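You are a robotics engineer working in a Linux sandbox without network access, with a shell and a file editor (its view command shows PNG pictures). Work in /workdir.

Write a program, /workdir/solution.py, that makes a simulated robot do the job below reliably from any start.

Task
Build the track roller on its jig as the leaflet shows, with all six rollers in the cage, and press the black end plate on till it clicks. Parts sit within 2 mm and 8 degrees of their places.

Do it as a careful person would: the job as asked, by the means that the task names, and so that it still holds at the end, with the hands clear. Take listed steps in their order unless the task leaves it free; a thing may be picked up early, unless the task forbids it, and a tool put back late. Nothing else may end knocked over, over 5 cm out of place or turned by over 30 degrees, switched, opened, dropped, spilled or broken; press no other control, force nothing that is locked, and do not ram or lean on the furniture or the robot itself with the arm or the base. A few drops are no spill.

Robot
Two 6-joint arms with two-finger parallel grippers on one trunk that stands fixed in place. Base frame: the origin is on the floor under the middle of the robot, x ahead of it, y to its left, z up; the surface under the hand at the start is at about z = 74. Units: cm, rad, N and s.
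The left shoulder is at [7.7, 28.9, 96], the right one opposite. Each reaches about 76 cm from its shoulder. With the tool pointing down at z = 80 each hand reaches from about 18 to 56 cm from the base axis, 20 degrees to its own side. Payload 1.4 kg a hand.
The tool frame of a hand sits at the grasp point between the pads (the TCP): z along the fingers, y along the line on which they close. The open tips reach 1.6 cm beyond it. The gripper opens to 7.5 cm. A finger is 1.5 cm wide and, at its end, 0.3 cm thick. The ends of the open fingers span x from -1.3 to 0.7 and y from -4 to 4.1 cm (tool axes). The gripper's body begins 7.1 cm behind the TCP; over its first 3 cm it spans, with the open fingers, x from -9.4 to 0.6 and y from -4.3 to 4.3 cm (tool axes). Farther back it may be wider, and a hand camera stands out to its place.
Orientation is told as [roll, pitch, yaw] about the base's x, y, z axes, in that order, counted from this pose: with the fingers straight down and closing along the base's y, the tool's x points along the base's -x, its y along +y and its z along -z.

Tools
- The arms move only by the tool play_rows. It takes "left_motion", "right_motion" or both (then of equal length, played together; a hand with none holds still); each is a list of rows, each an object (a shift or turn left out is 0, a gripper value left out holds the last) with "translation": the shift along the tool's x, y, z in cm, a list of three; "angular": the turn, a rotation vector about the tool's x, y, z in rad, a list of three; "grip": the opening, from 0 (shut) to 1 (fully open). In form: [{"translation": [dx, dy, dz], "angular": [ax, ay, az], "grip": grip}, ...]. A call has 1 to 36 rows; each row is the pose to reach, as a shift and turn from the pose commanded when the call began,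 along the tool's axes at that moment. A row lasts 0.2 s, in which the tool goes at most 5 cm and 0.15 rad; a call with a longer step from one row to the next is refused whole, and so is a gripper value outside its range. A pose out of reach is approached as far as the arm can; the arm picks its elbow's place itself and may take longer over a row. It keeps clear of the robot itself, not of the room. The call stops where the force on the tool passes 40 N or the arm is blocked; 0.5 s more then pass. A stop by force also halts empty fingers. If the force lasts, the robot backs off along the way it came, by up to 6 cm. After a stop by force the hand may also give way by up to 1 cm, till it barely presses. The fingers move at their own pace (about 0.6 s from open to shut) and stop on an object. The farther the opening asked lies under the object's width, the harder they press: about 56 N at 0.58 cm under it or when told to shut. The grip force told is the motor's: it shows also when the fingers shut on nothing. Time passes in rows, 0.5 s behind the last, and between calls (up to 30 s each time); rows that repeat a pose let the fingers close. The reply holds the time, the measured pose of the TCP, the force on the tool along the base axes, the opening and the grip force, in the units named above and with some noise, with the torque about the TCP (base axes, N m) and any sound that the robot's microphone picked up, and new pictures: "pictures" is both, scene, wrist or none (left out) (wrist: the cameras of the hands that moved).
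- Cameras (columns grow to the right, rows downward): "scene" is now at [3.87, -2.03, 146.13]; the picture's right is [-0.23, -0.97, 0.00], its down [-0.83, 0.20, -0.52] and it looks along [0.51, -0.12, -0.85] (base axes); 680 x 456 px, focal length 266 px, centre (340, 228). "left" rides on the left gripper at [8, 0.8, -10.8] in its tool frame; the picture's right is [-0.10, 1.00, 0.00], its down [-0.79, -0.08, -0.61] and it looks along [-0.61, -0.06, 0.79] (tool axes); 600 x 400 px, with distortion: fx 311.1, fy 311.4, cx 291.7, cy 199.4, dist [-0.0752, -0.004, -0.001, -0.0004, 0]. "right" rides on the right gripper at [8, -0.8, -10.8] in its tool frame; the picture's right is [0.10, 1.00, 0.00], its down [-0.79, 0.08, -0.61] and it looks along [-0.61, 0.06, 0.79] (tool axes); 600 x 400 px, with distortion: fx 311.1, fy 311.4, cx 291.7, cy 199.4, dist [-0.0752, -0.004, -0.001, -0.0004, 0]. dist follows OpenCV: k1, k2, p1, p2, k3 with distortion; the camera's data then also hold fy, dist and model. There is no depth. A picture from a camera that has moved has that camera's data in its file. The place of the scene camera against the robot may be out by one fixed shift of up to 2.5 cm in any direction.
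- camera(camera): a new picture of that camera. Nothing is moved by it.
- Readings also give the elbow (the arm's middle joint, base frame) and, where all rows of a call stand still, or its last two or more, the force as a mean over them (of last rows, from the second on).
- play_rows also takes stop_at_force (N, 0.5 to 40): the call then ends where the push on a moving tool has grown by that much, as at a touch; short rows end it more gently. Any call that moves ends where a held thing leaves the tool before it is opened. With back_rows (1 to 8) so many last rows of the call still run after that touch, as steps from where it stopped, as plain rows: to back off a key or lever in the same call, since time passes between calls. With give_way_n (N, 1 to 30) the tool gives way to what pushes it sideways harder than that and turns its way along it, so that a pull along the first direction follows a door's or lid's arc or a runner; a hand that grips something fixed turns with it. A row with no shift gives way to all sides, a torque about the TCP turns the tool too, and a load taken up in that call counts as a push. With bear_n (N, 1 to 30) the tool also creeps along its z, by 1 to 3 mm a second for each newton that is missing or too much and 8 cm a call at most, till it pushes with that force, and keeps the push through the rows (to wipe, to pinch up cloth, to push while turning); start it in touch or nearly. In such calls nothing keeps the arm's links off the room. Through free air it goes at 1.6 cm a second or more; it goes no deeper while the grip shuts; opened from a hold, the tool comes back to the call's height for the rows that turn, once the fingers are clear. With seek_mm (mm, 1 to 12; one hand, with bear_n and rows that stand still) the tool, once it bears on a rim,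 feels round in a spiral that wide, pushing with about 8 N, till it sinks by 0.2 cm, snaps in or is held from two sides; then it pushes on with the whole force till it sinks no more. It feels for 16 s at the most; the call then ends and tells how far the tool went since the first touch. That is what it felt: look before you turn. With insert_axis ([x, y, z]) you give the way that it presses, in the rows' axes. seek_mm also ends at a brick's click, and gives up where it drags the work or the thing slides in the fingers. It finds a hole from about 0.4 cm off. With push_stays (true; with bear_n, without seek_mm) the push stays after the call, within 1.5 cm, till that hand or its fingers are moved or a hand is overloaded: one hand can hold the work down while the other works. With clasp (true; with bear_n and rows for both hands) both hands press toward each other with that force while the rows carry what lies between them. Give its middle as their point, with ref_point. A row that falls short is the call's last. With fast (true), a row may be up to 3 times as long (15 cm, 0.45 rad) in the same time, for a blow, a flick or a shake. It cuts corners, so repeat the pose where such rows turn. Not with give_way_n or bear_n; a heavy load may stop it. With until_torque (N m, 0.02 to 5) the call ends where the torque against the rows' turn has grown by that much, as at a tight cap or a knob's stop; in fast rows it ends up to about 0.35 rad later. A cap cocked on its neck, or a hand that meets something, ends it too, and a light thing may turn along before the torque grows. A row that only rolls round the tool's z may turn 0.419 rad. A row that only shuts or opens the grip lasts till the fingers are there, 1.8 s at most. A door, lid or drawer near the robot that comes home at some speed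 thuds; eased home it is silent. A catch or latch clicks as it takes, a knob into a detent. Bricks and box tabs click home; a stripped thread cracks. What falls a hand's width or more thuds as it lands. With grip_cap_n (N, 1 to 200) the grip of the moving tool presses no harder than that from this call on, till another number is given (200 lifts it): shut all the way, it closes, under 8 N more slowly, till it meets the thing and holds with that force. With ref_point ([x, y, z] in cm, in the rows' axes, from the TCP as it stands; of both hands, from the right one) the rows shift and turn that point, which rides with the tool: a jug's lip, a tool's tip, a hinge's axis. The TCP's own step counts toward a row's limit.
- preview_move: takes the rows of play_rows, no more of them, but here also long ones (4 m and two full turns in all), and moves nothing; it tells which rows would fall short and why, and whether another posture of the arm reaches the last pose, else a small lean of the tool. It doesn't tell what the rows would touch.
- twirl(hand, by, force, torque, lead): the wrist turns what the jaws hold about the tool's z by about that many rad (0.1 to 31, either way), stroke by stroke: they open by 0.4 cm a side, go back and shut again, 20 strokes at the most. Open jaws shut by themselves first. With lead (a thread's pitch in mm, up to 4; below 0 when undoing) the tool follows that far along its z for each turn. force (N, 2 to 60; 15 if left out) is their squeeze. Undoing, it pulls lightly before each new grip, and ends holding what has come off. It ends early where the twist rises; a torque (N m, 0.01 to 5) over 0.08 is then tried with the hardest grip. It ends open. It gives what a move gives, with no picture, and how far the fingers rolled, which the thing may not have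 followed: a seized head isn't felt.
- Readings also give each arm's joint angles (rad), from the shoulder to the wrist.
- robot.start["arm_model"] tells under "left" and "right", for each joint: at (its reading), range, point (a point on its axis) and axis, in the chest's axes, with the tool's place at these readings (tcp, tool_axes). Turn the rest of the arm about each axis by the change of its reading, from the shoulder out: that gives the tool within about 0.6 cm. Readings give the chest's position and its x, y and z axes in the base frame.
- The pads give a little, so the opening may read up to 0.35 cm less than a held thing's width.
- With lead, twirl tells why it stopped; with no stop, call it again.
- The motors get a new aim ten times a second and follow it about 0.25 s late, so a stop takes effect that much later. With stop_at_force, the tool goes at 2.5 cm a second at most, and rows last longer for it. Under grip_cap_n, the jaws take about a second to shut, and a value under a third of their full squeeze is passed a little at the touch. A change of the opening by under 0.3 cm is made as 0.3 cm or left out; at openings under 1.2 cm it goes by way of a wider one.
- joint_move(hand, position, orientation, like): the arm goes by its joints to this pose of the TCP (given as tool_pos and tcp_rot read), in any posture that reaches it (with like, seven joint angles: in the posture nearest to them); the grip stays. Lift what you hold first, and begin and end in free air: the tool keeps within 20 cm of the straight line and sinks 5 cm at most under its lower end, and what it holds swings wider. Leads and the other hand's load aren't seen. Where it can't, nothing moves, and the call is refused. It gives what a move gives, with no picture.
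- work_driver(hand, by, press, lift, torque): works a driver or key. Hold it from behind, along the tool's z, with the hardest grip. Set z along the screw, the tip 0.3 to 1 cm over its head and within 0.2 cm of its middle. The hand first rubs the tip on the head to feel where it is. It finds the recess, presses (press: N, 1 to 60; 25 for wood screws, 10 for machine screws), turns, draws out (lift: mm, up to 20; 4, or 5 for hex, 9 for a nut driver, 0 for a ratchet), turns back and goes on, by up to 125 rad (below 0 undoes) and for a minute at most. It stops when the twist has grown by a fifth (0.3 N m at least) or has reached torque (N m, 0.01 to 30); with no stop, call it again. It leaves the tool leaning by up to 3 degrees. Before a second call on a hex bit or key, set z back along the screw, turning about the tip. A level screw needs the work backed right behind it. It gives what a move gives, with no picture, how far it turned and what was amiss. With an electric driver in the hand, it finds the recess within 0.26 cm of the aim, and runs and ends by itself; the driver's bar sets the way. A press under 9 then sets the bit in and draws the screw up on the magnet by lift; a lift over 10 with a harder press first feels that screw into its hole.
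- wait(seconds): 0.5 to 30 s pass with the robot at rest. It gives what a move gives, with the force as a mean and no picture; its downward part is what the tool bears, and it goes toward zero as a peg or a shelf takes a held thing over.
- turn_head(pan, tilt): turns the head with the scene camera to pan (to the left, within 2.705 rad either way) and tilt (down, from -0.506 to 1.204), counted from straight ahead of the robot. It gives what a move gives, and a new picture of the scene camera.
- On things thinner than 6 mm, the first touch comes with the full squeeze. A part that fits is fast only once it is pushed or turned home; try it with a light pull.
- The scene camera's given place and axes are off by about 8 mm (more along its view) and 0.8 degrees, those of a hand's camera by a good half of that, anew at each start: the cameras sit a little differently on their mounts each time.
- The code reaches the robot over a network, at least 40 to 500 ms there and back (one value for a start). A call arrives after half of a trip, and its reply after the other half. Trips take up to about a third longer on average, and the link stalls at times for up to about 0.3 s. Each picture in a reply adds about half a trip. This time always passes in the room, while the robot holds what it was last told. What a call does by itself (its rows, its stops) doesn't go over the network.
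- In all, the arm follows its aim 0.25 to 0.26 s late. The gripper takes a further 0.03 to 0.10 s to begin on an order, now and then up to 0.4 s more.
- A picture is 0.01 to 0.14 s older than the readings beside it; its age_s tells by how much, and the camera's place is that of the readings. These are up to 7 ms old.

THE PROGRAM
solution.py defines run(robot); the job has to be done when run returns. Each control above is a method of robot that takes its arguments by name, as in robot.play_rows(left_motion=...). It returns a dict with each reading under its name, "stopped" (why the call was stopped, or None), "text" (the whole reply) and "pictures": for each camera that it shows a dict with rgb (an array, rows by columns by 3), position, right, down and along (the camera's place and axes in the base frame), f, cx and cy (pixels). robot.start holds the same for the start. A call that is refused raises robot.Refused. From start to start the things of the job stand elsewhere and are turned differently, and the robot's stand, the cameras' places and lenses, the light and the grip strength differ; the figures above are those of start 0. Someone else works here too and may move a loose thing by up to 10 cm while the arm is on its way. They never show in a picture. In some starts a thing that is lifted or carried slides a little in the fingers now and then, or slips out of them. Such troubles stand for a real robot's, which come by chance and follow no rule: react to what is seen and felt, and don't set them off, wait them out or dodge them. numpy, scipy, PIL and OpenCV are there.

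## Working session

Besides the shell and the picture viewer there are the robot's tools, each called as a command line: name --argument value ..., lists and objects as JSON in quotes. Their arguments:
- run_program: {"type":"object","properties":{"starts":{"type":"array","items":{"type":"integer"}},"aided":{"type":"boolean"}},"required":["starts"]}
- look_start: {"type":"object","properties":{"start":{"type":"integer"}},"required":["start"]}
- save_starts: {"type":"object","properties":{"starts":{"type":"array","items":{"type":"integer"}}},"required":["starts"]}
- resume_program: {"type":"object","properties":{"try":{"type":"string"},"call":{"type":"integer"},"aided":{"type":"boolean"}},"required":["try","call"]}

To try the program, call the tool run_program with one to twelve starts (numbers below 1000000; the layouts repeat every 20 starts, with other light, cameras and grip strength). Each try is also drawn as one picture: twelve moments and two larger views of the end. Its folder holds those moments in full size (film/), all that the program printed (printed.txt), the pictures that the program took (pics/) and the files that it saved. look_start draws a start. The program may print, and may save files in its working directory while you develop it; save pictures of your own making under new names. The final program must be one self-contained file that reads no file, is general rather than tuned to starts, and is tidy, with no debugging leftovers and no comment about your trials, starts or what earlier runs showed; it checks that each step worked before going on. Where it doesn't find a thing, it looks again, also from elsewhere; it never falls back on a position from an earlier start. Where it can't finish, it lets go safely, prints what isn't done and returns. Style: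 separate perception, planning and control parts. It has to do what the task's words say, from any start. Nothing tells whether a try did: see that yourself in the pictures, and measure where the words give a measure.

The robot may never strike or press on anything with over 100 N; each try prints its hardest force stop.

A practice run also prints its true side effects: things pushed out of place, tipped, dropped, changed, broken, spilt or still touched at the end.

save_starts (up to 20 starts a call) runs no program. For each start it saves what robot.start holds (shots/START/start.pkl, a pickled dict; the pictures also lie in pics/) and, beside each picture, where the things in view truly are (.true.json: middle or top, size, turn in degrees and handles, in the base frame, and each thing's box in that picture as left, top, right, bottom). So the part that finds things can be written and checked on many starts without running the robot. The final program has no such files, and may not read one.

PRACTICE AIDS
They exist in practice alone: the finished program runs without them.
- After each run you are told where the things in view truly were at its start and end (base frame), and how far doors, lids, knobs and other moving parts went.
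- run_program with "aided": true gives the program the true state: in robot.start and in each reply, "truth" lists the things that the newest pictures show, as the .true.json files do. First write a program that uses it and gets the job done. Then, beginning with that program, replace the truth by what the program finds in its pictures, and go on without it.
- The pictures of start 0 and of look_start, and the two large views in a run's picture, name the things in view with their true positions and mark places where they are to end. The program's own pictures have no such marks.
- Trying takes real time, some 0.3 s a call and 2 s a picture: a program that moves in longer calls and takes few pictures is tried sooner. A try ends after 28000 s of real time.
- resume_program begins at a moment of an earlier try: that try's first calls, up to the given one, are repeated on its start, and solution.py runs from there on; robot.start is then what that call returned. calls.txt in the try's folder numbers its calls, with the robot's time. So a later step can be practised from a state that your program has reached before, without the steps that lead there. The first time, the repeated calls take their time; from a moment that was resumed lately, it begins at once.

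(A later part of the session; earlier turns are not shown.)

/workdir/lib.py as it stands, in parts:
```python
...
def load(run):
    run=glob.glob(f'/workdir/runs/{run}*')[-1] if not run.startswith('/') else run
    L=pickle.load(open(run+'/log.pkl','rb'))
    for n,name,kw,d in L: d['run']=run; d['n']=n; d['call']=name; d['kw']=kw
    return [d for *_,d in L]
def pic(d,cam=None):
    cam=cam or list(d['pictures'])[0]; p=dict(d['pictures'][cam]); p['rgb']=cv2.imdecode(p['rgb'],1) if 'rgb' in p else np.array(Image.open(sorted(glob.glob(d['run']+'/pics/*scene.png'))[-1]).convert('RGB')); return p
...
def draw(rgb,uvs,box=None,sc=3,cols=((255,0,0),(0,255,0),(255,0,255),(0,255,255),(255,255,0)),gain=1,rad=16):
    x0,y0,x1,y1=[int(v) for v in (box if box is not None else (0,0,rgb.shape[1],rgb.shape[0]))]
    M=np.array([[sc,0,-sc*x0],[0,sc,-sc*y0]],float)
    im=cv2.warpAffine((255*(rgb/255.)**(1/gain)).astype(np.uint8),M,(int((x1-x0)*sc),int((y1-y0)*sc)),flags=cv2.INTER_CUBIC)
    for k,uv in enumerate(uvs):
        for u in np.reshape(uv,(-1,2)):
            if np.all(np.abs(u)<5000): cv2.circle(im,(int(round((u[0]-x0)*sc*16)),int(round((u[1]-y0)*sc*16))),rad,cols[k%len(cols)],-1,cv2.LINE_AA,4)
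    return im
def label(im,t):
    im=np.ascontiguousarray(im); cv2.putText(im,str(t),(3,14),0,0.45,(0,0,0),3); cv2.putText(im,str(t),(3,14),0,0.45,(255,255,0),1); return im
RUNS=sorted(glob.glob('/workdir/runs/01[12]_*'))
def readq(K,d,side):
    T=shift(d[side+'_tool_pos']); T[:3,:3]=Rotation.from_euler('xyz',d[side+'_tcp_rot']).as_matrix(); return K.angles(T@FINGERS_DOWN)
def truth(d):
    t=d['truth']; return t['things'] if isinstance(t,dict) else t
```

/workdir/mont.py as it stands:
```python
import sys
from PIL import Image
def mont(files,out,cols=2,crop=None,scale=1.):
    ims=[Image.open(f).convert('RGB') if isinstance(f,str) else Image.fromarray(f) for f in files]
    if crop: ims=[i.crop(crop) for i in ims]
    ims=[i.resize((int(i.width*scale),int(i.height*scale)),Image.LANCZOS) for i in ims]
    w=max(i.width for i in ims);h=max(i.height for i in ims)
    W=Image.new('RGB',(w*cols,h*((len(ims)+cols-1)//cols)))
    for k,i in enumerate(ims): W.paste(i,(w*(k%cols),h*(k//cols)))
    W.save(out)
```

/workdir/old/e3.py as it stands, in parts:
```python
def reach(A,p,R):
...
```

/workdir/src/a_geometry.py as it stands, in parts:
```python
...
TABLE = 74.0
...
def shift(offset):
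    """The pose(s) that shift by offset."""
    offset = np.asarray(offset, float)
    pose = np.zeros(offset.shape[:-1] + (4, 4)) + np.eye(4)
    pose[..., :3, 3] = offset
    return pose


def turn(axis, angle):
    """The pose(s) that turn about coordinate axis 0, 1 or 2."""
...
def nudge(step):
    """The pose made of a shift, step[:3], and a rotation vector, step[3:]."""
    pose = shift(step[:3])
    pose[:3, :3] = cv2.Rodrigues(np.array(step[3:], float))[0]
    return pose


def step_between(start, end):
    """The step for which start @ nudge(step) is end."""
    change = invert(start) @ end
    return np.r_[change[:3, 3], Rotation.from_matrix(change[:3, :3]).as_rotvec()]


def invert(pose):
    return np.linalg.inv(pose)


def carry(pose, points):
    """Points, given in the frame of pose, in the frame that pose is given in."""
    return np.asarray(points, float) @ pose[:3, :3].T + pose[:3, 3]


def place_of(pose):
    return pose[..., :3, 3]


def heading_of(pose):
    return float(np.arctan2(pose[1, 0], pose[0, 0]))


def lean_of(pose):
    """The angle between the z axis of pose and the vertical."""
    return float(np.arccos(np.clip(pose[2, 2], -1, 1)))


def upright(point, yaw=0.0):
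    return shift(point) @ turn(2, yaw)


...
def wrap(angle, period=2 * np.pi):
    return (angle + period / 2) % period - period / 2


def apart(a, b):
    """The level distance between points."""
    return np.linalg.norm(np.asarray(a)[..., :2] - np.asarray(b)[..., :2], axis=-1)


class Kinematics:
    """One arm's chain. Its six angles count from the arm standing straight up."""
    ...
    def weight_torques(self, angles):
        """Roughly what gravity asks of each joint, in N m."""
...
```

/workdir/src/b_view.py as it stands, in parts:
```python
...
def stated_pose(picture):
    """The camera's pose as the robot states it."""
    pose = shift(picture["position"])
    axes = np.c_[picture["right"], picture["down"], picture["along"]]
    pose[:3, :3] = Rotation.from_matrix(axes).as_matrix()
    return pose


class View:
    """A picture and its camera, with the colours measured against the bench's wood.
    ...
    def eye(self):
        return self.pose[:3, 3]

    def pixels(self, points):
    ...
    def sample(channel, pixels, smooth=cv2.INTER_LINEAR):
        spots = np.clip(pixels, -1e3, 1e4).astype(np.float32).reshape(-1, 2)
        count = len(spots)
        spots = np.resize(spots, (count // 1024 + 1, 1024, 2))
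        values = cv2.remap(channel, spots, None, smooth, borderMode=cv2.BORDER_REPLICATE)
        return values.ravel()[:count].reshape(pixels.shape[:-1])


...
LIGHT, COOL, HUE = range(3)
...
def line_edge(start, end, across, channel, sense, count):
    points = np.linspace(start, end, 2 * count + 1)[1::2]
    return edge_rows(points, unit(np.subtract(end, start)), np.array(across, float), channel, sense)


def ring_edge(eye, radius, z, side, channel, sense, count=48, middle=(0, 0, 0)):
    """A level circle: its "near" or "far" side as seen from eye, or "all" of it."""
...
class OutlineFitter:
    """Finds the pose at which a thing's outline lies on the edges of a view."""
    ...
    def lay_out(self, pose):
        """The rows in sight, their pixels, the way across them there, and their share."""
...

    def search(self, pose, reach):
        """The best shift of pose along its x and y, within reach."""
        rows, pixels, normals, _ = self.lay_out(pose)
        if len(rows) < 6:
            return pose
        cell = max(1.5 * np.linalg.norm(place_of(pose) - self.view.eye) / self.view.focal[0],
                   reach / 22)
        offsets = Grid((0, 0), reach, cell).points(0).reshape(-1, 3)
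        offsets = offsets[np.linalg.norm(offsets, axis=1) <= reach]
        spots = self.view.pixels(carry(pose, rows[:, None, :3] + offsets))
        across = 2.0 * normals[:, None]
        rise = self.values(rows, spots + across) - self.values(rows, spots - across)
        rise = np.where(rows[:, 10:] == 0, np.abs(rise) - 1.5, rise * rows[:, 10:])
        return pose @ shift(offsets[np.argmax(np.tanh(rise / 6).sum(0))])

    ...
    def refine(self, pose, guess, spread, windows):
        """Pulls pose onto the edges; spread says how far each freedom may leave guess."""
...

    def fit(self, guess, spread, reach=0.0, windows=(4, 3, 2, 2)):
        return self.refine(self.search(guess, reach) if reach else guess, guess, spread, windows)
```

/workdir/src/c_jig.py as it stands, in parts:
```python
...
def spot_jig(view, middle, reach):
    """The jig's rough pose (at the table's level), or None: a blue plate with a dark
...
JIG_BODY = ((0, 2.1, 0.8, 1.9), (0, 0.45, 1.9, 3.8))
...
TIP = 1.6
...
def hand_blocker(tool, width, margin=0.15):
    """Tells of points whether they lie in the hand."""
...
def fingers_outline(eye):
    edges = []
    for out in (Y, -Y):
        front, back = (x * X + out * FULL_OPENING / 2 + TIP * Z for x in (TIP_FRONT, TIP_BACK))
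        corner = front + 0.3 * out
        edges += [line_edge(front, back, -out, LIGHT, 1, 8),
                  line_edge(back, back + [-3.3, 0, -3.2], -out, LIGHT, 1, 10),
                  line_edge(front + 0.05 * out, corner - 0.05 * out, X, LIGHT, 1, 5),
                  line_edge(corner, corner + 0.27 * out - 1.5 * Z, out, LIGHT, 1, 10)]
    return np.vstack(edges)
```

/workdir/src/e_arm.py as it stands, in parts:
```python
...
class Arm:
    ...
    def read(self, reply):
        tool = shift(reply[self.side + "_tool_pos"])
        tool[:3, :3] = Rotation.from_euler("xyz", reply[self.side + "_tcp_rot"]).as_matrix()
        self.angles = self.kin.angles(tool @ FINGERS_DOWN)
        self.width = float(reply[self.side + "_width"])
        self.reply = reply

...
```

View /workdir/a.png

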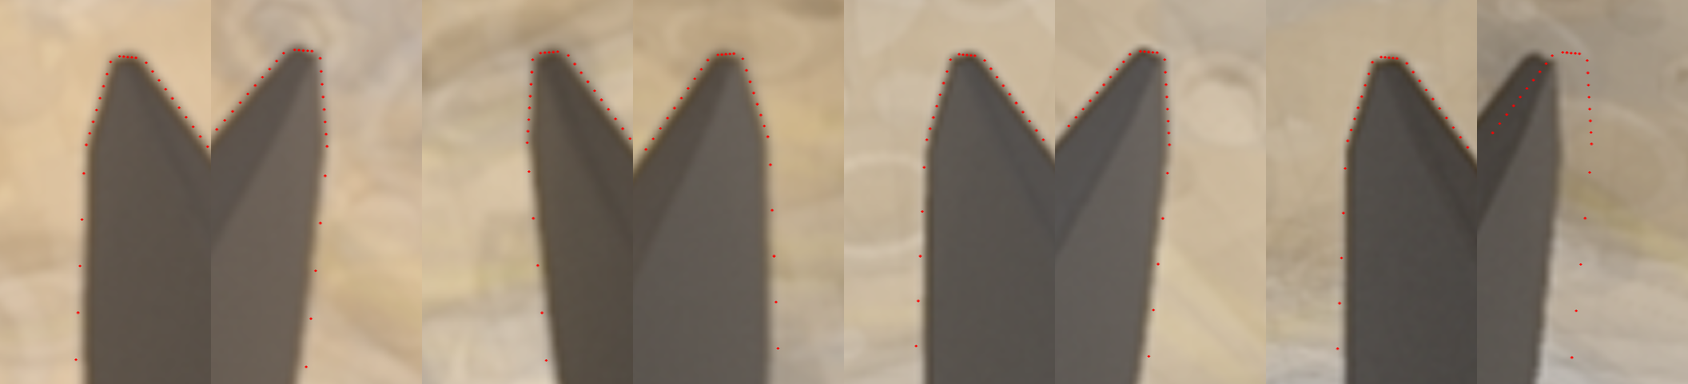

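```bash
cd /workdir && python3 - <<'E'
s=open('src/b_view.py').read()
s=s.replace('''    def search(self, pose, reach):
        """The best shift of pose along its x and y, within reach."""''','''    def search(self, pose, reach, heights):
        """The best shift of pose: within reach along its x and y, by heights along its z."""''')
s=s.replace('''        offsets = offsets[np.linalg.norm(offsets, axis=1) <= reach]
''','''        offsets = offsets[np.linalg.norm(offsets, axis=1) <= reach]
        offsets = np.vstack([offsets + height * Z for height in heights])
''')
s=s.replace('''    def fit(self, guess, spread, reach=0.0, windows=(4, 3, 2, 2)):
        return self.refine(self.search(guess, reach) if reach else guess, guess, spread, windows)''','''    def fit(self, guess, spread, reach=0.0, heights=(0.0,), windows=(4, 3, 2, 2)):
        start = self.search(guess, reach, heights) if reach else guess
        return self.refine(start, guess, spread, windows)''')
open('src/b_view.py','w').write(s)
s=open('src/c_jig.py').read()
s=s.replace("line_edge(back, back + [-3.3, 0, -3.2], -out, LIGHT, 1, 10)","line_edge(back, back + [-2.3, 0, -2.23] + 0.075 * out, -out, LIGHT, 1, 8)")
s=s.replace("line_edge(front + 0.05 * out, corner - 0.05 * out, X, LIGHT, 1, 5)","line_edge(front + 0.07 * out, corner - 0.07 * out, X, LIGHT, 1, 5)")
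s+='''

def find_fingers(pictures, mount):
    """The camera's true pose on the tool, from pictures of the open fingers, or None."""
    blend = dict(pictures[0], rgb=np.mean([picture["rgb"] for picture in pictures], axis=0))
    fit = OutlineFitter(View(blend, mount), fingers_outline).fit(
        np.eye(4), [0.5, 0.5, 0.5, 0.005, 0.005, 0.005], 1.6, np.arange(-1.2, 1.3, 0.3),
        (4, 3, 2, 2, 2))
    return (invert(fit.pose) @ mount if fit.support > 0.7 else None), fit


class ArmModel:
    """Where a tool truly is at given motor angles, as learned from sights of the jig.

    The errors are, in order: joint offsets (6), joint sag under gravity (6), a shift of
    the arm's base (3), and a turn of the camera on its mount about the fingertips (3).
    """

    SPREAD = np.r_[0.02, 0.02, 0.02, 0.04, 0.04, 0.04, 1e-4, 0.002, 0.004, 0.006, 0.006, 0.006,
                   1.0, 1.0, 0.5, 0.005, 0.005, 0.005]
    PLAY = np.diag(np.square([0.07, 0.07, 0.04, 0.004, 0.004, 0.004]))

    def __init__(self, kin, mount):
        self.kin, self.bare_mount = kin, mount
        self.errors = np.zeros(len(self.SPREAD))
        self.sights = []

    def mount(self, errors=None):
        swivel = (self.errors if errors is None else errors)[15:]
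        return shift(TIP * Z) @ nudge(np.r_[0, 0, 0, swivel]) @ shift(-TIP * Z) @ self.bare_mount

    def bend(self, angles, errors, torques=None):
        torques = self.kin.weight_torques(angles) if torques is None else torques
        return errors[:6] + errors[6:12] * torques

    def tool(self, angles):
        return shift(self.errors[12:15]) @ self.kin.tool(angles + self.bend(angles, self.errors))

    def camera(self, angles):
        return self.tool(angles) @ self.mount()

    def angles(self, tool):
        """The motor angles that truly put the tool at the given pose(s)."""
        true = self.kin.angles(shift(-self.errors[12:15]) @ tool)
        return true - self.bend(true - self.errors[:6], self.errors)

    def learn(self, angles, jig, fit):
        """Takes in that the camera, posed by this model, saw the jig as fit says."""
        weight = np.linalg.cholesky(np.linalg.inv(fit.doubt + self.PLAY)).T
        self.sights.append((angles, invert(self.camera(angles)) @ fit.pose, weight))
        angles, seen, weights = (np.array(column) for column in zip(*self.sights))
        torques = self.kin.weight_torques(angles)

        def misfit(scaled):
            errors = scaled * self.SPREAD
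            tools = self.kin.tool(angles + self.bend(angles, errors, torques))
            off = invert(jig) @ shift(errors[12:15]) @ tools @ self.mount(errors) @ seen
            steps = np.c_[place_of(off), Rotation.from_matrix(off[:, :3, :3]).as_rotvec()]
            return np.r_[np.einsum("nij,nj->ni", weights, steps).ravel(), scaled]
        best = least_squares(misfit, self.errors / self.SPREAD, loss="soft_l1", f_scale=2.5)
        self.errors = best.x * self.SPREAD
        return best
'''
open('src/c_jig.py','w').write(s)
E
cat > t2.py <<'E'
from lib import *
ims=[];CAL={};ALL=[]
for run in RUNS:
    L=load(run); d=[d for d in L if d['tag']=='scene'][0]; p=pic(d); v=View(p,stated_pose(p))
    s,J=spot_jig(v,(42,0),32)
    fs=[OutlineFitter(v,jig_outline,JIG_BODY).fit(J@turn(2,a),[1,1,1.2,.01,.01,.1],windows=(2,2,1.5,1.5)) for a in (0,np.pi/2)]
    f=fs[0]; jig=upright(np.r_[place_of(f.pose)[:2],TABLE],heading_of(f.pose))
    b=[t for d in L if 'truth' in d for t in truth(d) if t['name']=='roller block'][0]
    print(run[-3:],'scene',round(s,2),[round(f.support,2) for f in fs],place_of(f.pose),np.degrees([heading_of(f.pose),lean_of(f.pose)]),carry(upright(b['centre'],np.radians(b['yaw']+90)),[1.5,13.5,0]))
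    CAL[run]=dict(jig=jig,scene=jig@invert(f.pose)@v.pose)
    for side in('right','left'):
        D=[d for d in L if d['tag']=='jig' and side in d['pictures']]
        if not D: continue
        K=Kinematics(L[0],side); P=[pic(d) for d in D]; M=invert(K.tool(readq(K,D[0],side)))@stated_pose(P[0])
        M2,ff=find_fingers(P,M); A=ArmModel(K,M2); sup=[]; t=time.time()
        for i,(d,p) in enumerate(zip(D,P)):
            q=readq(K,d,side); v=View(p,A.camera(q)); F=OutlineFitter(v,jig_outline,JIG_BODY,[hand_blocker(A.tool(q),7.5)])
            g=jig
            if i==0: g=spot_jig(v,place_of(jig),14)[1]; g=g@turn(2,np.pi/2*round(wrap(heading_of(jig)-heading_of(g))/(np.pi/2)))
            f=F.fit(g,[2,2,1.5,.06,.06,.08],2.0,(-1,0,1),(8,6,4,3,2,2)); sup.append(f.support)
            if f.support>0.5: r=A.learn(q,jig,f)
            else: ims.append(label(draw(p['rgb'],[F.lay_out(f.pose)[1]],sc=1),(run[-3:],side,i)))
        res=np.array([step_between(jig,A.camera(q)@s) for q,s,w in A.sights])
        print('  ',side,round(ff.support,2),'sup',np.round(np.sort(sup)[[0,1,5]],2),'res',(res.std(0)*[10,10,10,57,57,57]).round(2),'off',(A.errors[:6]*1000).round(),'sag',(A.errors[7:12]*1000).round(1),A.errors[12:15].round(1),round(time.time()-t,1))
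        CAL[run][side]=(M2,A.errors,A.sights)
pickle.dump(CAL,open('cal.pkl','wb'))
if ims: mont(ims[:9],'a.png',3)
print(len(ims))
E
python3 t2.py
```

```text
100 scene 0.55 [0.9, 0.5] [45.095 -8.004 73.723] [-0.222  0.552] [43.8 -6.5 74.6]
   right 0.94 sup [0.83 0.85 0.87] res [1.01 1.37 0.62 0.42 0.21 0.22] off [-15.  13.  15.   9. -10. -38.] sag [-1.2  1.3 11.5 10.5 -0. ] [ 1.7 -1.1  0.4] 1.0
   left 0.95 sup [0.86 0.86 0.89] res [1.35 1.57 0.73 0.28 0.26 0.25] off [-15. -11.  19. -76. -30.  50.] sag [ 0.2 -1.1  2.1  9.1 -0. ] [-0.2 -1.4  0.2] 1.1
103 scene 0.55 [0.89, 0.51] [36.186 -2.424 73.176] [-0.333  0.132] [35.597  0.638 74.6  ]
   right 0.98 sup [0.9  0.93 0.94] res [1.02 1.3  0.44 0.45 0.17 0.21] off [-13.   3.  13. -11.   7. -55.] sag [-0.3 -1.1  7.8  5.4 -0. ] [ 2.  -0.5  0. ] 1.0
114 scene 0.55 [0.89, 0.53] [48.52   3.068 74.951] [-0.043  0.287] [48.8  3.5 74.6]
   right 0.98 sup [0.88 0.9  0.93] res [0.95 1.29 1.02 0.25 0.3  0.19] off [ 10.   3.   2.  32.  41. -24.] sag [-0.3  1.1 13.4  2.5 -0. ] [ 0.6 -0.2 -0.1] 1.1
   left 1.0 sup [0.89 0.9  0.94] res [0.89 1.5  0.61 0.17 0.39 0.14] off [ 5. -2. 23. 44. -6. 57.] sag [-0.8 -2.2  6.1  0.5  0. ] [ 0.8 -0.9 -0.3] 1.0
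117 scene 0.52 [0.89, 0.5] [44.433  5.381 74.083] [45.008  0.069] [42.615  5.207 74.6  ]
   right 0.97 sup [0.87 0.88 0.92] res [0.71 1.48 0.97 0.2  0.4  0.19] off [ -6.  13.  14. -28. -21. -15.] sag [-1.1 -1.2 12.3  3.8 -0. ] [ 1.4 -0.1  0.2] 1.0
   left 0.98 sup [0.89 0.89 0.91] res [1.08 0.32 0.5  0.21 0.15 0.17] off [ 17. -15.  -9. -72.  19. -75.] sag [0.7 2.1 5.3 6.9 0. ] [-0.3  0.3  0. ] 1.0
102 scene 0.64 [0.92, 0.48] [32.134 -2.136 73.58 ] [-0.665  0.229] [33.8 -1.5 74.6]
   right 0.97 sup [0.9  0.91 0.93] res [0.77 0.92 0.62 0.46 0.16 0.2 ] off [-14.  -5.   8.   7.  -1.  14.] sag [ 0.3 -0.6 10.7  3.3 -0. ] [-1.7 -0.4  0. ] 1.0
   left 0.98 sup [0.89 0.9  0.93] res [0.47 0.41 0.43 0.47 0.33 0.16] off [-21. -13. -11. -38. -32. -12.] sag [ 0.5  2.9  9.1  2.5 -0. ] [-2.2 -0.3 -0.2] 1.0
105 scene 0.52 [0.89, 0.51] [45.5    2.459 74.354] [0.401 0.162] [43.8  3.5 74.6]
   right 0.94 sup [0.87 0.87 0.89] res [0.49 0.59 0.63 0.21 0.27 0.1 ] off [ -1.   8.   9. -21.  -8.  32.] sag [-0.4  0.6  5.7  2.  -0. ] [ 1.7 -1.4  0.4] 1.0
   left 0.97 sup [0.91 0.91 0.94] res [0.65 0.87 0.67 0.19 0.47 0.15] off [  1.  -9.  -6. -33. -40. -40.] sag [ 0.4  0.8 11.8  1.5 -0. ] [ 0.6 -1.4 -0.1] 1.0
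107 scene 0.55 [0.88, 0.48] [40.119  1.804 74.78 ] [0.434 0.107] [38.8  3.5 74.6]
   right 0.9 sup [0.78 0.83 0.85] res [0.6  0.76 1.02 0.27 0.23 0.17] off [ -7.   6.   7.  37. -14. -46.] sag [-0.5  2.   8.2 -2.5  0. ] [ 2.7 -1.6  0.1] 1.1
   left 0.97 sup [0.85 0.85 0.88] res [1.01 0.72 0.88 0.44 0.6  0.24] off [ -0.  -7.   7.  13. -26. -14.] sag [ 0.  -0.8 11.4  8.  -0. ] [ 1.5 -1.9 -0.2] 1.0
108 scene 0.58 [0.9, 0.53] [38.304 -6.885 74.107] [-0.956  0.131] [38.8 -6.5 74.6]
   right 0.94 sup [0.82 0.87 0.89] res [0.74 0.97 0.53 0.51 0.26 0.23] off [-24.  -5.  15. -34. -19.  30.] sag [ 0.3  0.   5.   4.5 -0. ] [-1.3 -0.2  0.4] 1.0
   left 0.98 sup [0.88 0.88 0.93] res [0.86 0.61 0.85 0.36 0.41 0.21] off [-20. -10.  12.  25. -26.   2.] sag [-0.3  2.3  2.8 -0.7 -0. ] [ 0.8 -0.  -0.2] 1.0
110 scene 0.56 [0.88, 0.5] [43.954  9.164 74.341] [0.759 0.414] [43.8  8.5 74.6]
   right 0.94 sup [0.83 0.85 0.87] res [0.92 1.64 0.8  0.21 0.22 0.2 ] off [ 26.   6.  -5.  55.  53. -21.] sag [-0.5  1.6 11.8  1.4 -0. ] [ 1.9  0.4 -0.1] 1.0
   left 0.97 sup [0.81 0.83 0.89] res [0.71 0.92 0.62 0.36 0.33 0.2 ] off [  8.  -5.  -4. -20.  15. -18.] sag [ 0.2  0.7  9.5  9.5 -0. ] [-0.5  0.8 -0.1] 0.9
113 scene 0.62 [0.93, 0.51] [33.239  9.642 73.705] [-0.058  0.178] [33.8  8.5 74.6]
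   right 0.98 sup [0.88 0.9  0.91] res [0.66 1.04 1.01 0.33 0.25 0.18] off [ -1.  -1.   9.  16.  43. -39.] sag [-0.3  0.1  8.9 -0.4 -0. ] [-0.2  1.7 -0.2] 1.0
   left 0.98 sup [0.92 0.94 0.97] res [0.99 0.98 0.91 0.63 0.49 0.18] off [-10. -11.  42.  42. -20. 102.] sag [-0.1 -3.4  7.2  5.5 -0. ] [ 1.2  0.7 -0.2] 1.0
118 scene 0.57 [0.9, 0.5] [40.656 -7.789 73.041] [0.549 0.09 ] [38.8 -6.5 74.6]
   right 0.97 sup [0.92 0.92 0.94] res [0.92 1.33 0.34 0.44 0.29 0.17] off [ -2.   7.  10. -20.  -2.  -7.] sag [-0.4 -1.8 14.2  8.1 -0. ] [ 1.4 -1.5  0.3] 1.0
   left 0.94 sup [0.87 0.9  0.93] res [1.2  0.81 0.85 0.28 0.26 0.2 ] off [ -9.   0.  29.  58. -52.  -2.] sag [-0.9 -2.9  6.7 -3.4 -0. ] [ 3.1 -1.8 -0.5] 1.0
119 scene 0.58 [0.88, 0.49] [35.154 -1.818 74.231] [0.544 0.184] [33.8 -1.5 74.6]
   right 0.97 sup [0.84 0.86 0.87] res [0.83 1.07 0.73 0.48 0.2  0.21] off [ 8.  7. 15. 26.  7. -8.] sag [-0.5  0.7  9.   3.6 -0. ] [ 2.7 -0.6  0.3] 1.0
   left 1.0 sup [0.86 0.89 0.93] res [0.64 0.82 0.74 0.33 0.45 0.21] off [ 18.  -7.  -5. -86.  39.  16.] sag [ 0.7 -0.1  2.   1.  -0. ] [-1.2 -0.2  0.1] 1.0
0
```

```bash
cd /workdir && cat > t3.py <<'E'
from lib import *
CAL=pickle.load(open('cal.pkl','rb')); DATA=[]
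for run in RUNS:
    L=load(run); b=[t for d in L if 'truth' in d for t in truth(d) if t['name']=='roller block'][0]
    if run.endswith('103'): continue
    J=upright(np.r_[b['centre'][:2],74],np.radians(b['yaw']+90))@shift([1.5,13.5,0])
    for side in('right','left'):
        if side not in CAL[run]: continue
        M,err,S=CAL[run][side]; K=Kinematics(L[0],side); q=np.array([s[0] for s in S]); seen=np.array([s[1] for s in S])
        dirs=[]
        for d in L:
            if d['tag']=='jig' and side in d['pictures']:
                rows=d['kw'][side+'_motion']; T=[nudge(np.r_[r['translation'],r['angular']]) for r in rows[-3:]]
                Te=K.tool(readq(K,d,side)); dirs.append(np.sign(K.angles(Te)-K.angles(Te@invert(T[-1])@T[0])))
        DATA.append((K,M,q,seen,J,np.array(dirs),K.weight_torques(q)))
print(np.vstack([d[-1] for d in DATA]).mean(0),np.vstack([d[-1] for d in DATA]).std(0))
def fit(use,t0=0.05):
    R=[];Xs=[]
    for K,M,q,seen,J,dirs,tau in DATA:
        sp=np.r_[[.03]*6,np.array([0,.003,.005,.01,.01,.01])*use[0],np.array([.005]*6)*use[1],np.array([0,0,0,.006,.006,.006])*use[2],[.005]*3,np.array([1,1,.5])*use[3],np.array([.005]*2)*use[4],np.array([.3]*3)*use[5]]
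        def f(s):
            x=s*sp; T=K.tool(q+x[:6]+x[6:12]*tau+x[12:18]*dirs+x[18:24]*np.tanh(tau/t0))
            off=invert(J)@shift(K.base)@nudge(np.r_[x[27:30],x[30:32],0])@shift(-K.base)@T@shift(x[32:35])@shift(TIP*Z)@nudge(np.r_[0,0,0,x[24:27]])@shift(-TIP*Z)@M@seen
            return np.r_[(np.c_[place_of(off)/.05,Rotation.from_matrix(off[:,:3,:3]).as_rotvec()/.003]).ravel(),s]
        r=least_squares(f,np.zeros(35)); R.append(r.fun[:-35].reshape(-1,6)); Xs.append(r.x*sp)
        ev=0.5*np.linalg.slogdet(r.jac.T@r.jac)[1]+r.cost; R[-1]=R[-1]; Xs[-1]=np.r_[Xs[-1],ev]
    Xs=np.array(Xs); print(use,'res',(np.vstack(R).std(0)*[.5,.5,.5,.172,.172,.172]).round(2),'evidence',Xs[:,-1].mean().round(1))
    for n,s in (('off',slice(0,6)),('sag',slice(6,12)),('dir',slice(12,18)),('gplay',slice(18,24)),('base',slice(27,32)),('tool',slice(32,35))):
        if Xs[:,s].any(): print('     ',n,(Xs[:,s].mean(0)*1000).round(1),(Xs[:,s].std(0)*1000).round(1))
for use in ([1,0,0,0,0,0],[1,1,0,0,0,0],[1,0,1,0,0,0],[1,1,1,0,0,0],[1,1,1,1,0,0],[1,1,1,0,1,0],[1,1,1,0,0,1]): fit(use)
E
python3 t3.py
```

```text
[ 0.     9.678  5.067  0.175 -0.019 -0.   ] [0.    1.551 0.251 0.255 0.089 0.001]
[1, 0, 0, 0, 0, 0] res [1.14 1.47 0.97 0.43 0.36 0.22] evidence 201.0
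      off [-6.9 -0.7 16.1 -2.6 -3.5 -4.5] [11.4 63.9 36.5 55.5 29.2 41.1]
      sag [ 0.  -0.1 -2.  13.8  9.7 -0.1] [ 0.   3.   4.8  9.5 36.1  0.1]
[1, 1, 0, 0, 0, 0] res [0.85 1.03 0.79 0.39 0.33 0.18] evidence 159.0
      off [-6.5 -8.5  3.6 -1.8 -3.2 -4.6] [11.9 60.  42.6 57.3 29.8 41.4]
      sag [0.  0.7 0.3 8.4 8.8 0. ] [ 0.   2.5  4.5  8.3 30.8  0.1]
      dir [-2.7 -1.8 -0.6 -2.  -2.4 -2.4] [1.5 1.6 1.4 1.  1.7 2.6]
[1, 0, 1, 0, 0, 0] res [1.07 1.41 0.95 0.42 0.36 0.22] evidence 190.8
      off [-6.9  0.2 16.5 -2.3 -3.6 -5.1] [11.6 63.2 35.8 54.4 29.  41.4]
      sag [ 0.  -0.2 -2.2 11.5 -1.2 -0.1] [ 0.   3.   4.4  8.8 21.6  0.1]
      gplay [ 0.   0.   0.   1.2  2.2 -0.4] [0.  0.  0.  2.4 4.7 0.6]
[1, 1, 1, 0, 0, 0] res [0.77 0.98 0.76 0.39 0.33 0.18] evidence 152.5
      off [-6.5 -7.6  4.3 -1.6 -3.3 -4.9] [12.2 59.2 43.2 56.2 29.6 41.3]
      sag [0.  0.7 0.  6.3 0.9 0. ] [ 0.   2.5  4.1  6.6 16.6  0.1]
      dir [-2.6 -1.7 -0.4 -1.8 -2.2 -2.3] [1.6 1.7 1.4 1.2 1.8 2.6]
      gplay [0.  0.  0.  1.4 1.7 0. ] [0.  0.  0.  1.9 4.6 0.6]
[1, 1, 1, 1, 0, 0] res [0.49 0.56 0.66 0.28 0.26 0.13] evidence 107.4
      off [ -2.6 -13.8   4.2   6.7  -3.3  -0.2] [11.  13.9 13.6 45.  29.2 36.9]
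      sag [ 0.   1.  -0.9  8.3  2.8 -0. ] [0.  1.  2.6 4.3 6.9 0.1]
      dir [-2.5 -1.5 -0.2 -1.8 -1.9 -2.5] [0.6 1.6 1.  1.  1.4 2.1]
      gplay [ 0.   0.   0.   2.   1.7 -0.1] [0.  0.  0.  1.5 1.9 0.5]
      base [  67.5   16.  -266.1    0.     0. ] [1098.3  315.6  336.8    0.     0. ]
[1, 1, 1, 0, 1, 0] res [0.69 0.92 0.62 0.39 0.32 0.16] evidence 144.6
      off [-6.5 -2.2  2.1 -2.1 -2.6 -5. ] [12.  65.  45.8 55.6 27.6 42.4]
      sag [0.  0.7 0.6 7.  2.6 0. ] [ 0.   2.6  3.7  6.5 13.5  0.1]
      dir [-2.5 -1.7 -0.5 -1.7 -2.2 -2.3] [1.4 1.1 1.2 1.2 1.8 2.5]
      gplay [0.  0.  0.  1.1 2.2 0.1] [0.  0.  0.  2.  4.1 0.5]
      base [ 0.   0.   0.   1.1 -8.6] [0.  0.  0.  5.6 6.3]
[1, 1, 1, 0, 0, 1] res [0.69 0.87 0.75 0.38 0.31 0.17] evidence 145.7
      off [-7.  -9.   5.7  2.1 -3.5 -5.1] [11.8 60.2 43.4 54.3 29.5 43.1]
      sag [ 0.   0.8 -1.   7.9  2.3  0. ] [ 0.   2.6  3.5  6.3 12.6  0.1]
      dir [-2.5 -1.6 -0.3 -1.9 -2.1 -2.3] [1.5 1.6 1.6 1.3 1.7 2.5]
      gplay [0.  0.  0.  1.4 1.5 0. ] [0.  0.  0.  1.7 4.2 0.5]
      tool [65.2  3.1 92. ] [ 93.7  95.5 314.9]
```

```bash
cd /workdir && python3 - <<'E'
s=open('src/c_jig.py').read()
s=s.replace('''    SPREAD = np.r_[0.02, 0.02, 0.02, 0.04, 0.04, 0.04, 1e-4, 0.002, 0.004, 0.006, 0.006, 0.006,
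                   1.0, 1.0, 0.5, 0.005, 0.005, 0.005]
''','''    USUAL = np.r_[np.zeros(9), 0.009, 0.006, np.zeros(7)]
    SPREAD = np.r_[0.02, 0.015, 0.02, 0.045, 0.035, 0.045, 1e-4, 0.001, 0.002, 0.005, 0.007, 1e-4,
                   1.8, 1.5, 0.5, 0.005, 0.005, 0.005]
''')
s=s.replace("self.errors = np.zeros(len(self.SPREAD))","self.errors = self.USUAL.copy()")
s=s.replace("errors = scaled * self.SPREAD","errors = self.USUAL + scaled * self.SPREAD")
s=s.replace('''        best = least_squares(misfit, self.errors / self.SPREAD, loss="soft_l1", f_scale=2.5)
        self.errors = best.x * self.SPREAD
''','''        best = least_squares(misfit, (self.errors - self.USUAL) / self.SPREAD, loss="soft_l1",
                             f_scale=2.5)
        self.errors = self.USUAL + best.x * self.SPREAD
''')
open('src/c_jig.py','w').write(s)
E
python3 t2.py >/dev/null
cat >> lib.py <<'E'
def hovers():
    CAL=pickle.load(open('/workdir/cal.pkl','rb'))
    for run in RUNS:
        L=load(run); b=[t for d in L if 'truth' in d for t in truth(d) if t['name']=='roller block'][0]
        J=upright(np.r_[b['centre'][:2],74],np.radians(b['yaw']+90))@shift([1.5,13.5,0])
        if run.endswith('103'): J=upright([33.8,-1.5,74])
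        to=CAL[run]['jig']@invert(J)
        for d in L:
            if isinstance(d['tag'],tuple) and d['pictures']:
                side=list(d['pictures'])[0]; K=Kinematics(L[0],side); A=ArmModel(K,CAL[run][side][0]); A.errors=CAL[run][side][1]; q=readq(K,d,side); p=pic(d)
                ts=[t for t in truth(d) if t['name']==d['tag'][1] and apart(t['centre'],d['tag'][2])<0.5]
                if not ts: continue
                t=ts[0]; foot=carry(to,np.r_[t['centre'][:2],74.8 if t['foot_top_z'][0]>74.5 else 74])
                yield dict(run=run[-3:],side=side,p=p,view=View(p,A.camera(q)),tool=A.tool(q),name=t['name']+(' lying' if t['tilt']>45 else ''),foot=foot,yaw=np.radians(t['yaw'])+heading_of(to),jig=CAL[run]['jig'],n=d['n'])
E
python3 - <<'E'
from lib import *
H=list(hovers()); pickle.dump(H,open('H.pkl','wb'))
ims=[]
for name in ('flanged inner race','brass cage','steel tyre','black end plate'):
    hs=[h for h in H if h['name']==name][:10]
    for h in hs:
        u=h['view'].pixels(h['foot']+Z); ims.append(label(draw(h['p']['rgb'],[],(u[0]-64,u[1]-64,u[0]+64,u[1]+64),1.5),h['run']))
hs=[h for h in H if h['name']=='bearing roller'][::3][:16]+[h for h in H if 'lying' in h['name']][:4]
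for h in hs:
    u=h['view'].pixels(h['foot']+Z); ims.append(label(draw(h['p']['rgb'],[h['view'].pixels(h['foot']+2*Z)],(u[0]-32,u[1]-32,u[0]+32,u[1]+32),3),h['run']))
mont(ims,'a.png',10); print(len(H))
E
```

```text
121
```

View /workdir/a.png

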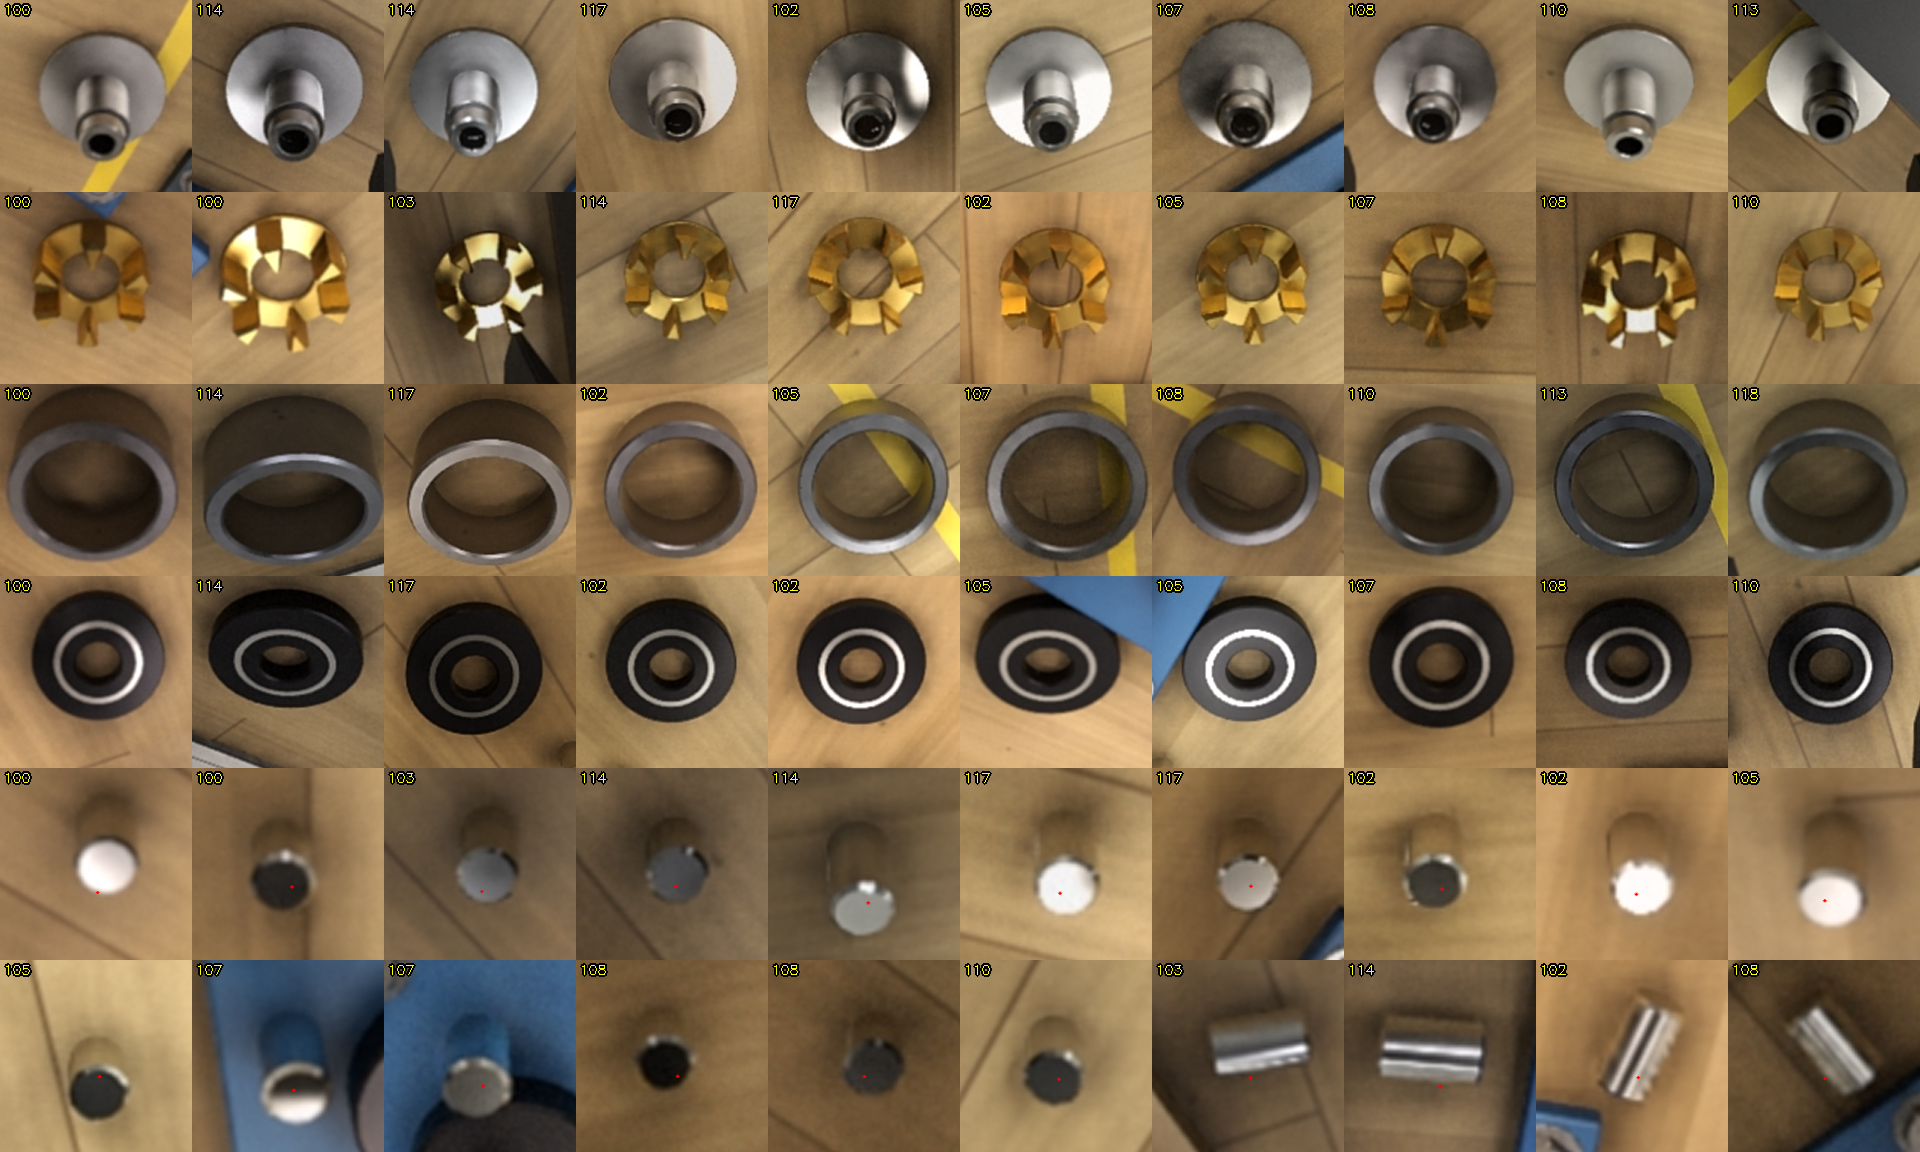

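```bash
cd /workdir && cat > t4.py <<'E'
from lib import *
H=pickle.load(open('H.pkl','rb'))
hs=[h for h in H if h['name']=='brass cage']; ims=[]
def cage_pts(ri,ro,hw,top,apex,t2,hw2,ap2):
    P=[];Q=[]
    for k in range(6):
        T=turn(2,k*np.pi/3); ox=np.sqrt(ro**2-hw**2); b=[(ox,hw),(ox,-hw),(apex,0)]; c=[(ox,hw2),(ox,-hw2),(ap2,0)]
        for i in range(3):
            P.append(carry(T,np.linspace((*b[i],0.3),(*b[i],top),5))); Q.append(carry(T,np.linspace((*c[i],t2),(*c[i-1],t2),4)))
    return np.vstack(P),np.vstack(Q)
def ringo(eye): return np.vstack([ring_edge(eye,1.1,0.3,'near',HUE,-1),ring_edge(eye,1.1,0.0,'far',HUE,-1),ring_edge(eye,2.25,0,'near',HUE,1),ring_edge(eye,2.25,0.3,'far',HUE,1)])
for h in [hs[i] for i in (1,4,5,6,7,9)]:
    v=h['view']; f=OutlineFitter(v,ringo).fit(upright(h['foot'],h['yaw']),[.5,.5,.2,.003,.003,1e-4],0.8)
    P,Q=cage_pts(1.1,2.25,.4,1.5,1.25,1.8,.25,1.55); u=v.pixels(h['foot']+Z); T=f.pose@turn(2,np.pi/6)
    ims.append(draw(h['p']['rgb'],[v.pixels(carry(T,P)),v.pixels(carry(T,Q)),v.pixels(carry(f.pose,ringo(carry(invert(f.pose),v.eye))[:,:3]))],(u[0]-50,u[1]-50,u[0]+50,u[1]+50),6,rad=20,cols=((255,0,0),(0,255,0),(0,0,255))))
mont(ims,'a.png',3)
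h=[h for h in H if h['run']=='113' and 'race' in h['name']][0]; v=h['view']; print(v.eye)
d=[d for d in load('012_start113') if d['tag']=='scene'][0]; s=View(pic(d),pickle.load(open('cal.pkl','rb'))[d['run']]['scene'])
for z in (78,80,82,84,86,88):
    xs=np.arange(10,24,0.05); o=[]
    for w,y in ((v,h['foot'][1]-1),(s,-5)):
        l=w.sample(w.light,w.pixels(np.c_[xs,0*xs+y,0*xs+z])); k=np.argmax(l>0.75 if w is s else w.sample(w.hue,w.pixels(np.c_[xs,0*xs+y+4,0*xs+z]))<0.15); o.append(xs[k])
    print(z,o)
mont([h['p']['rgb']],'b.png',1)
E
python3 t4.py
```

```text
[ 14.012 -17.792  91.747]
78 [np.float64(17.600000000000108), np.float64(17.450000000000106)]
80 [np.float64(17.0500000000001), np.float64(17.0500000000001)]
82 [np.float64(16.550000000000093), np.float64(16.600000000000094)]
84 [np.float64(16.000000000000085), np.float64(16.200000000000088)]
86 [np.float64(15.500000000000078), np.float64(15.750000000000082)]
88 [np.float64(15.000000000000071), np.float64(15.350000000000076)]
```

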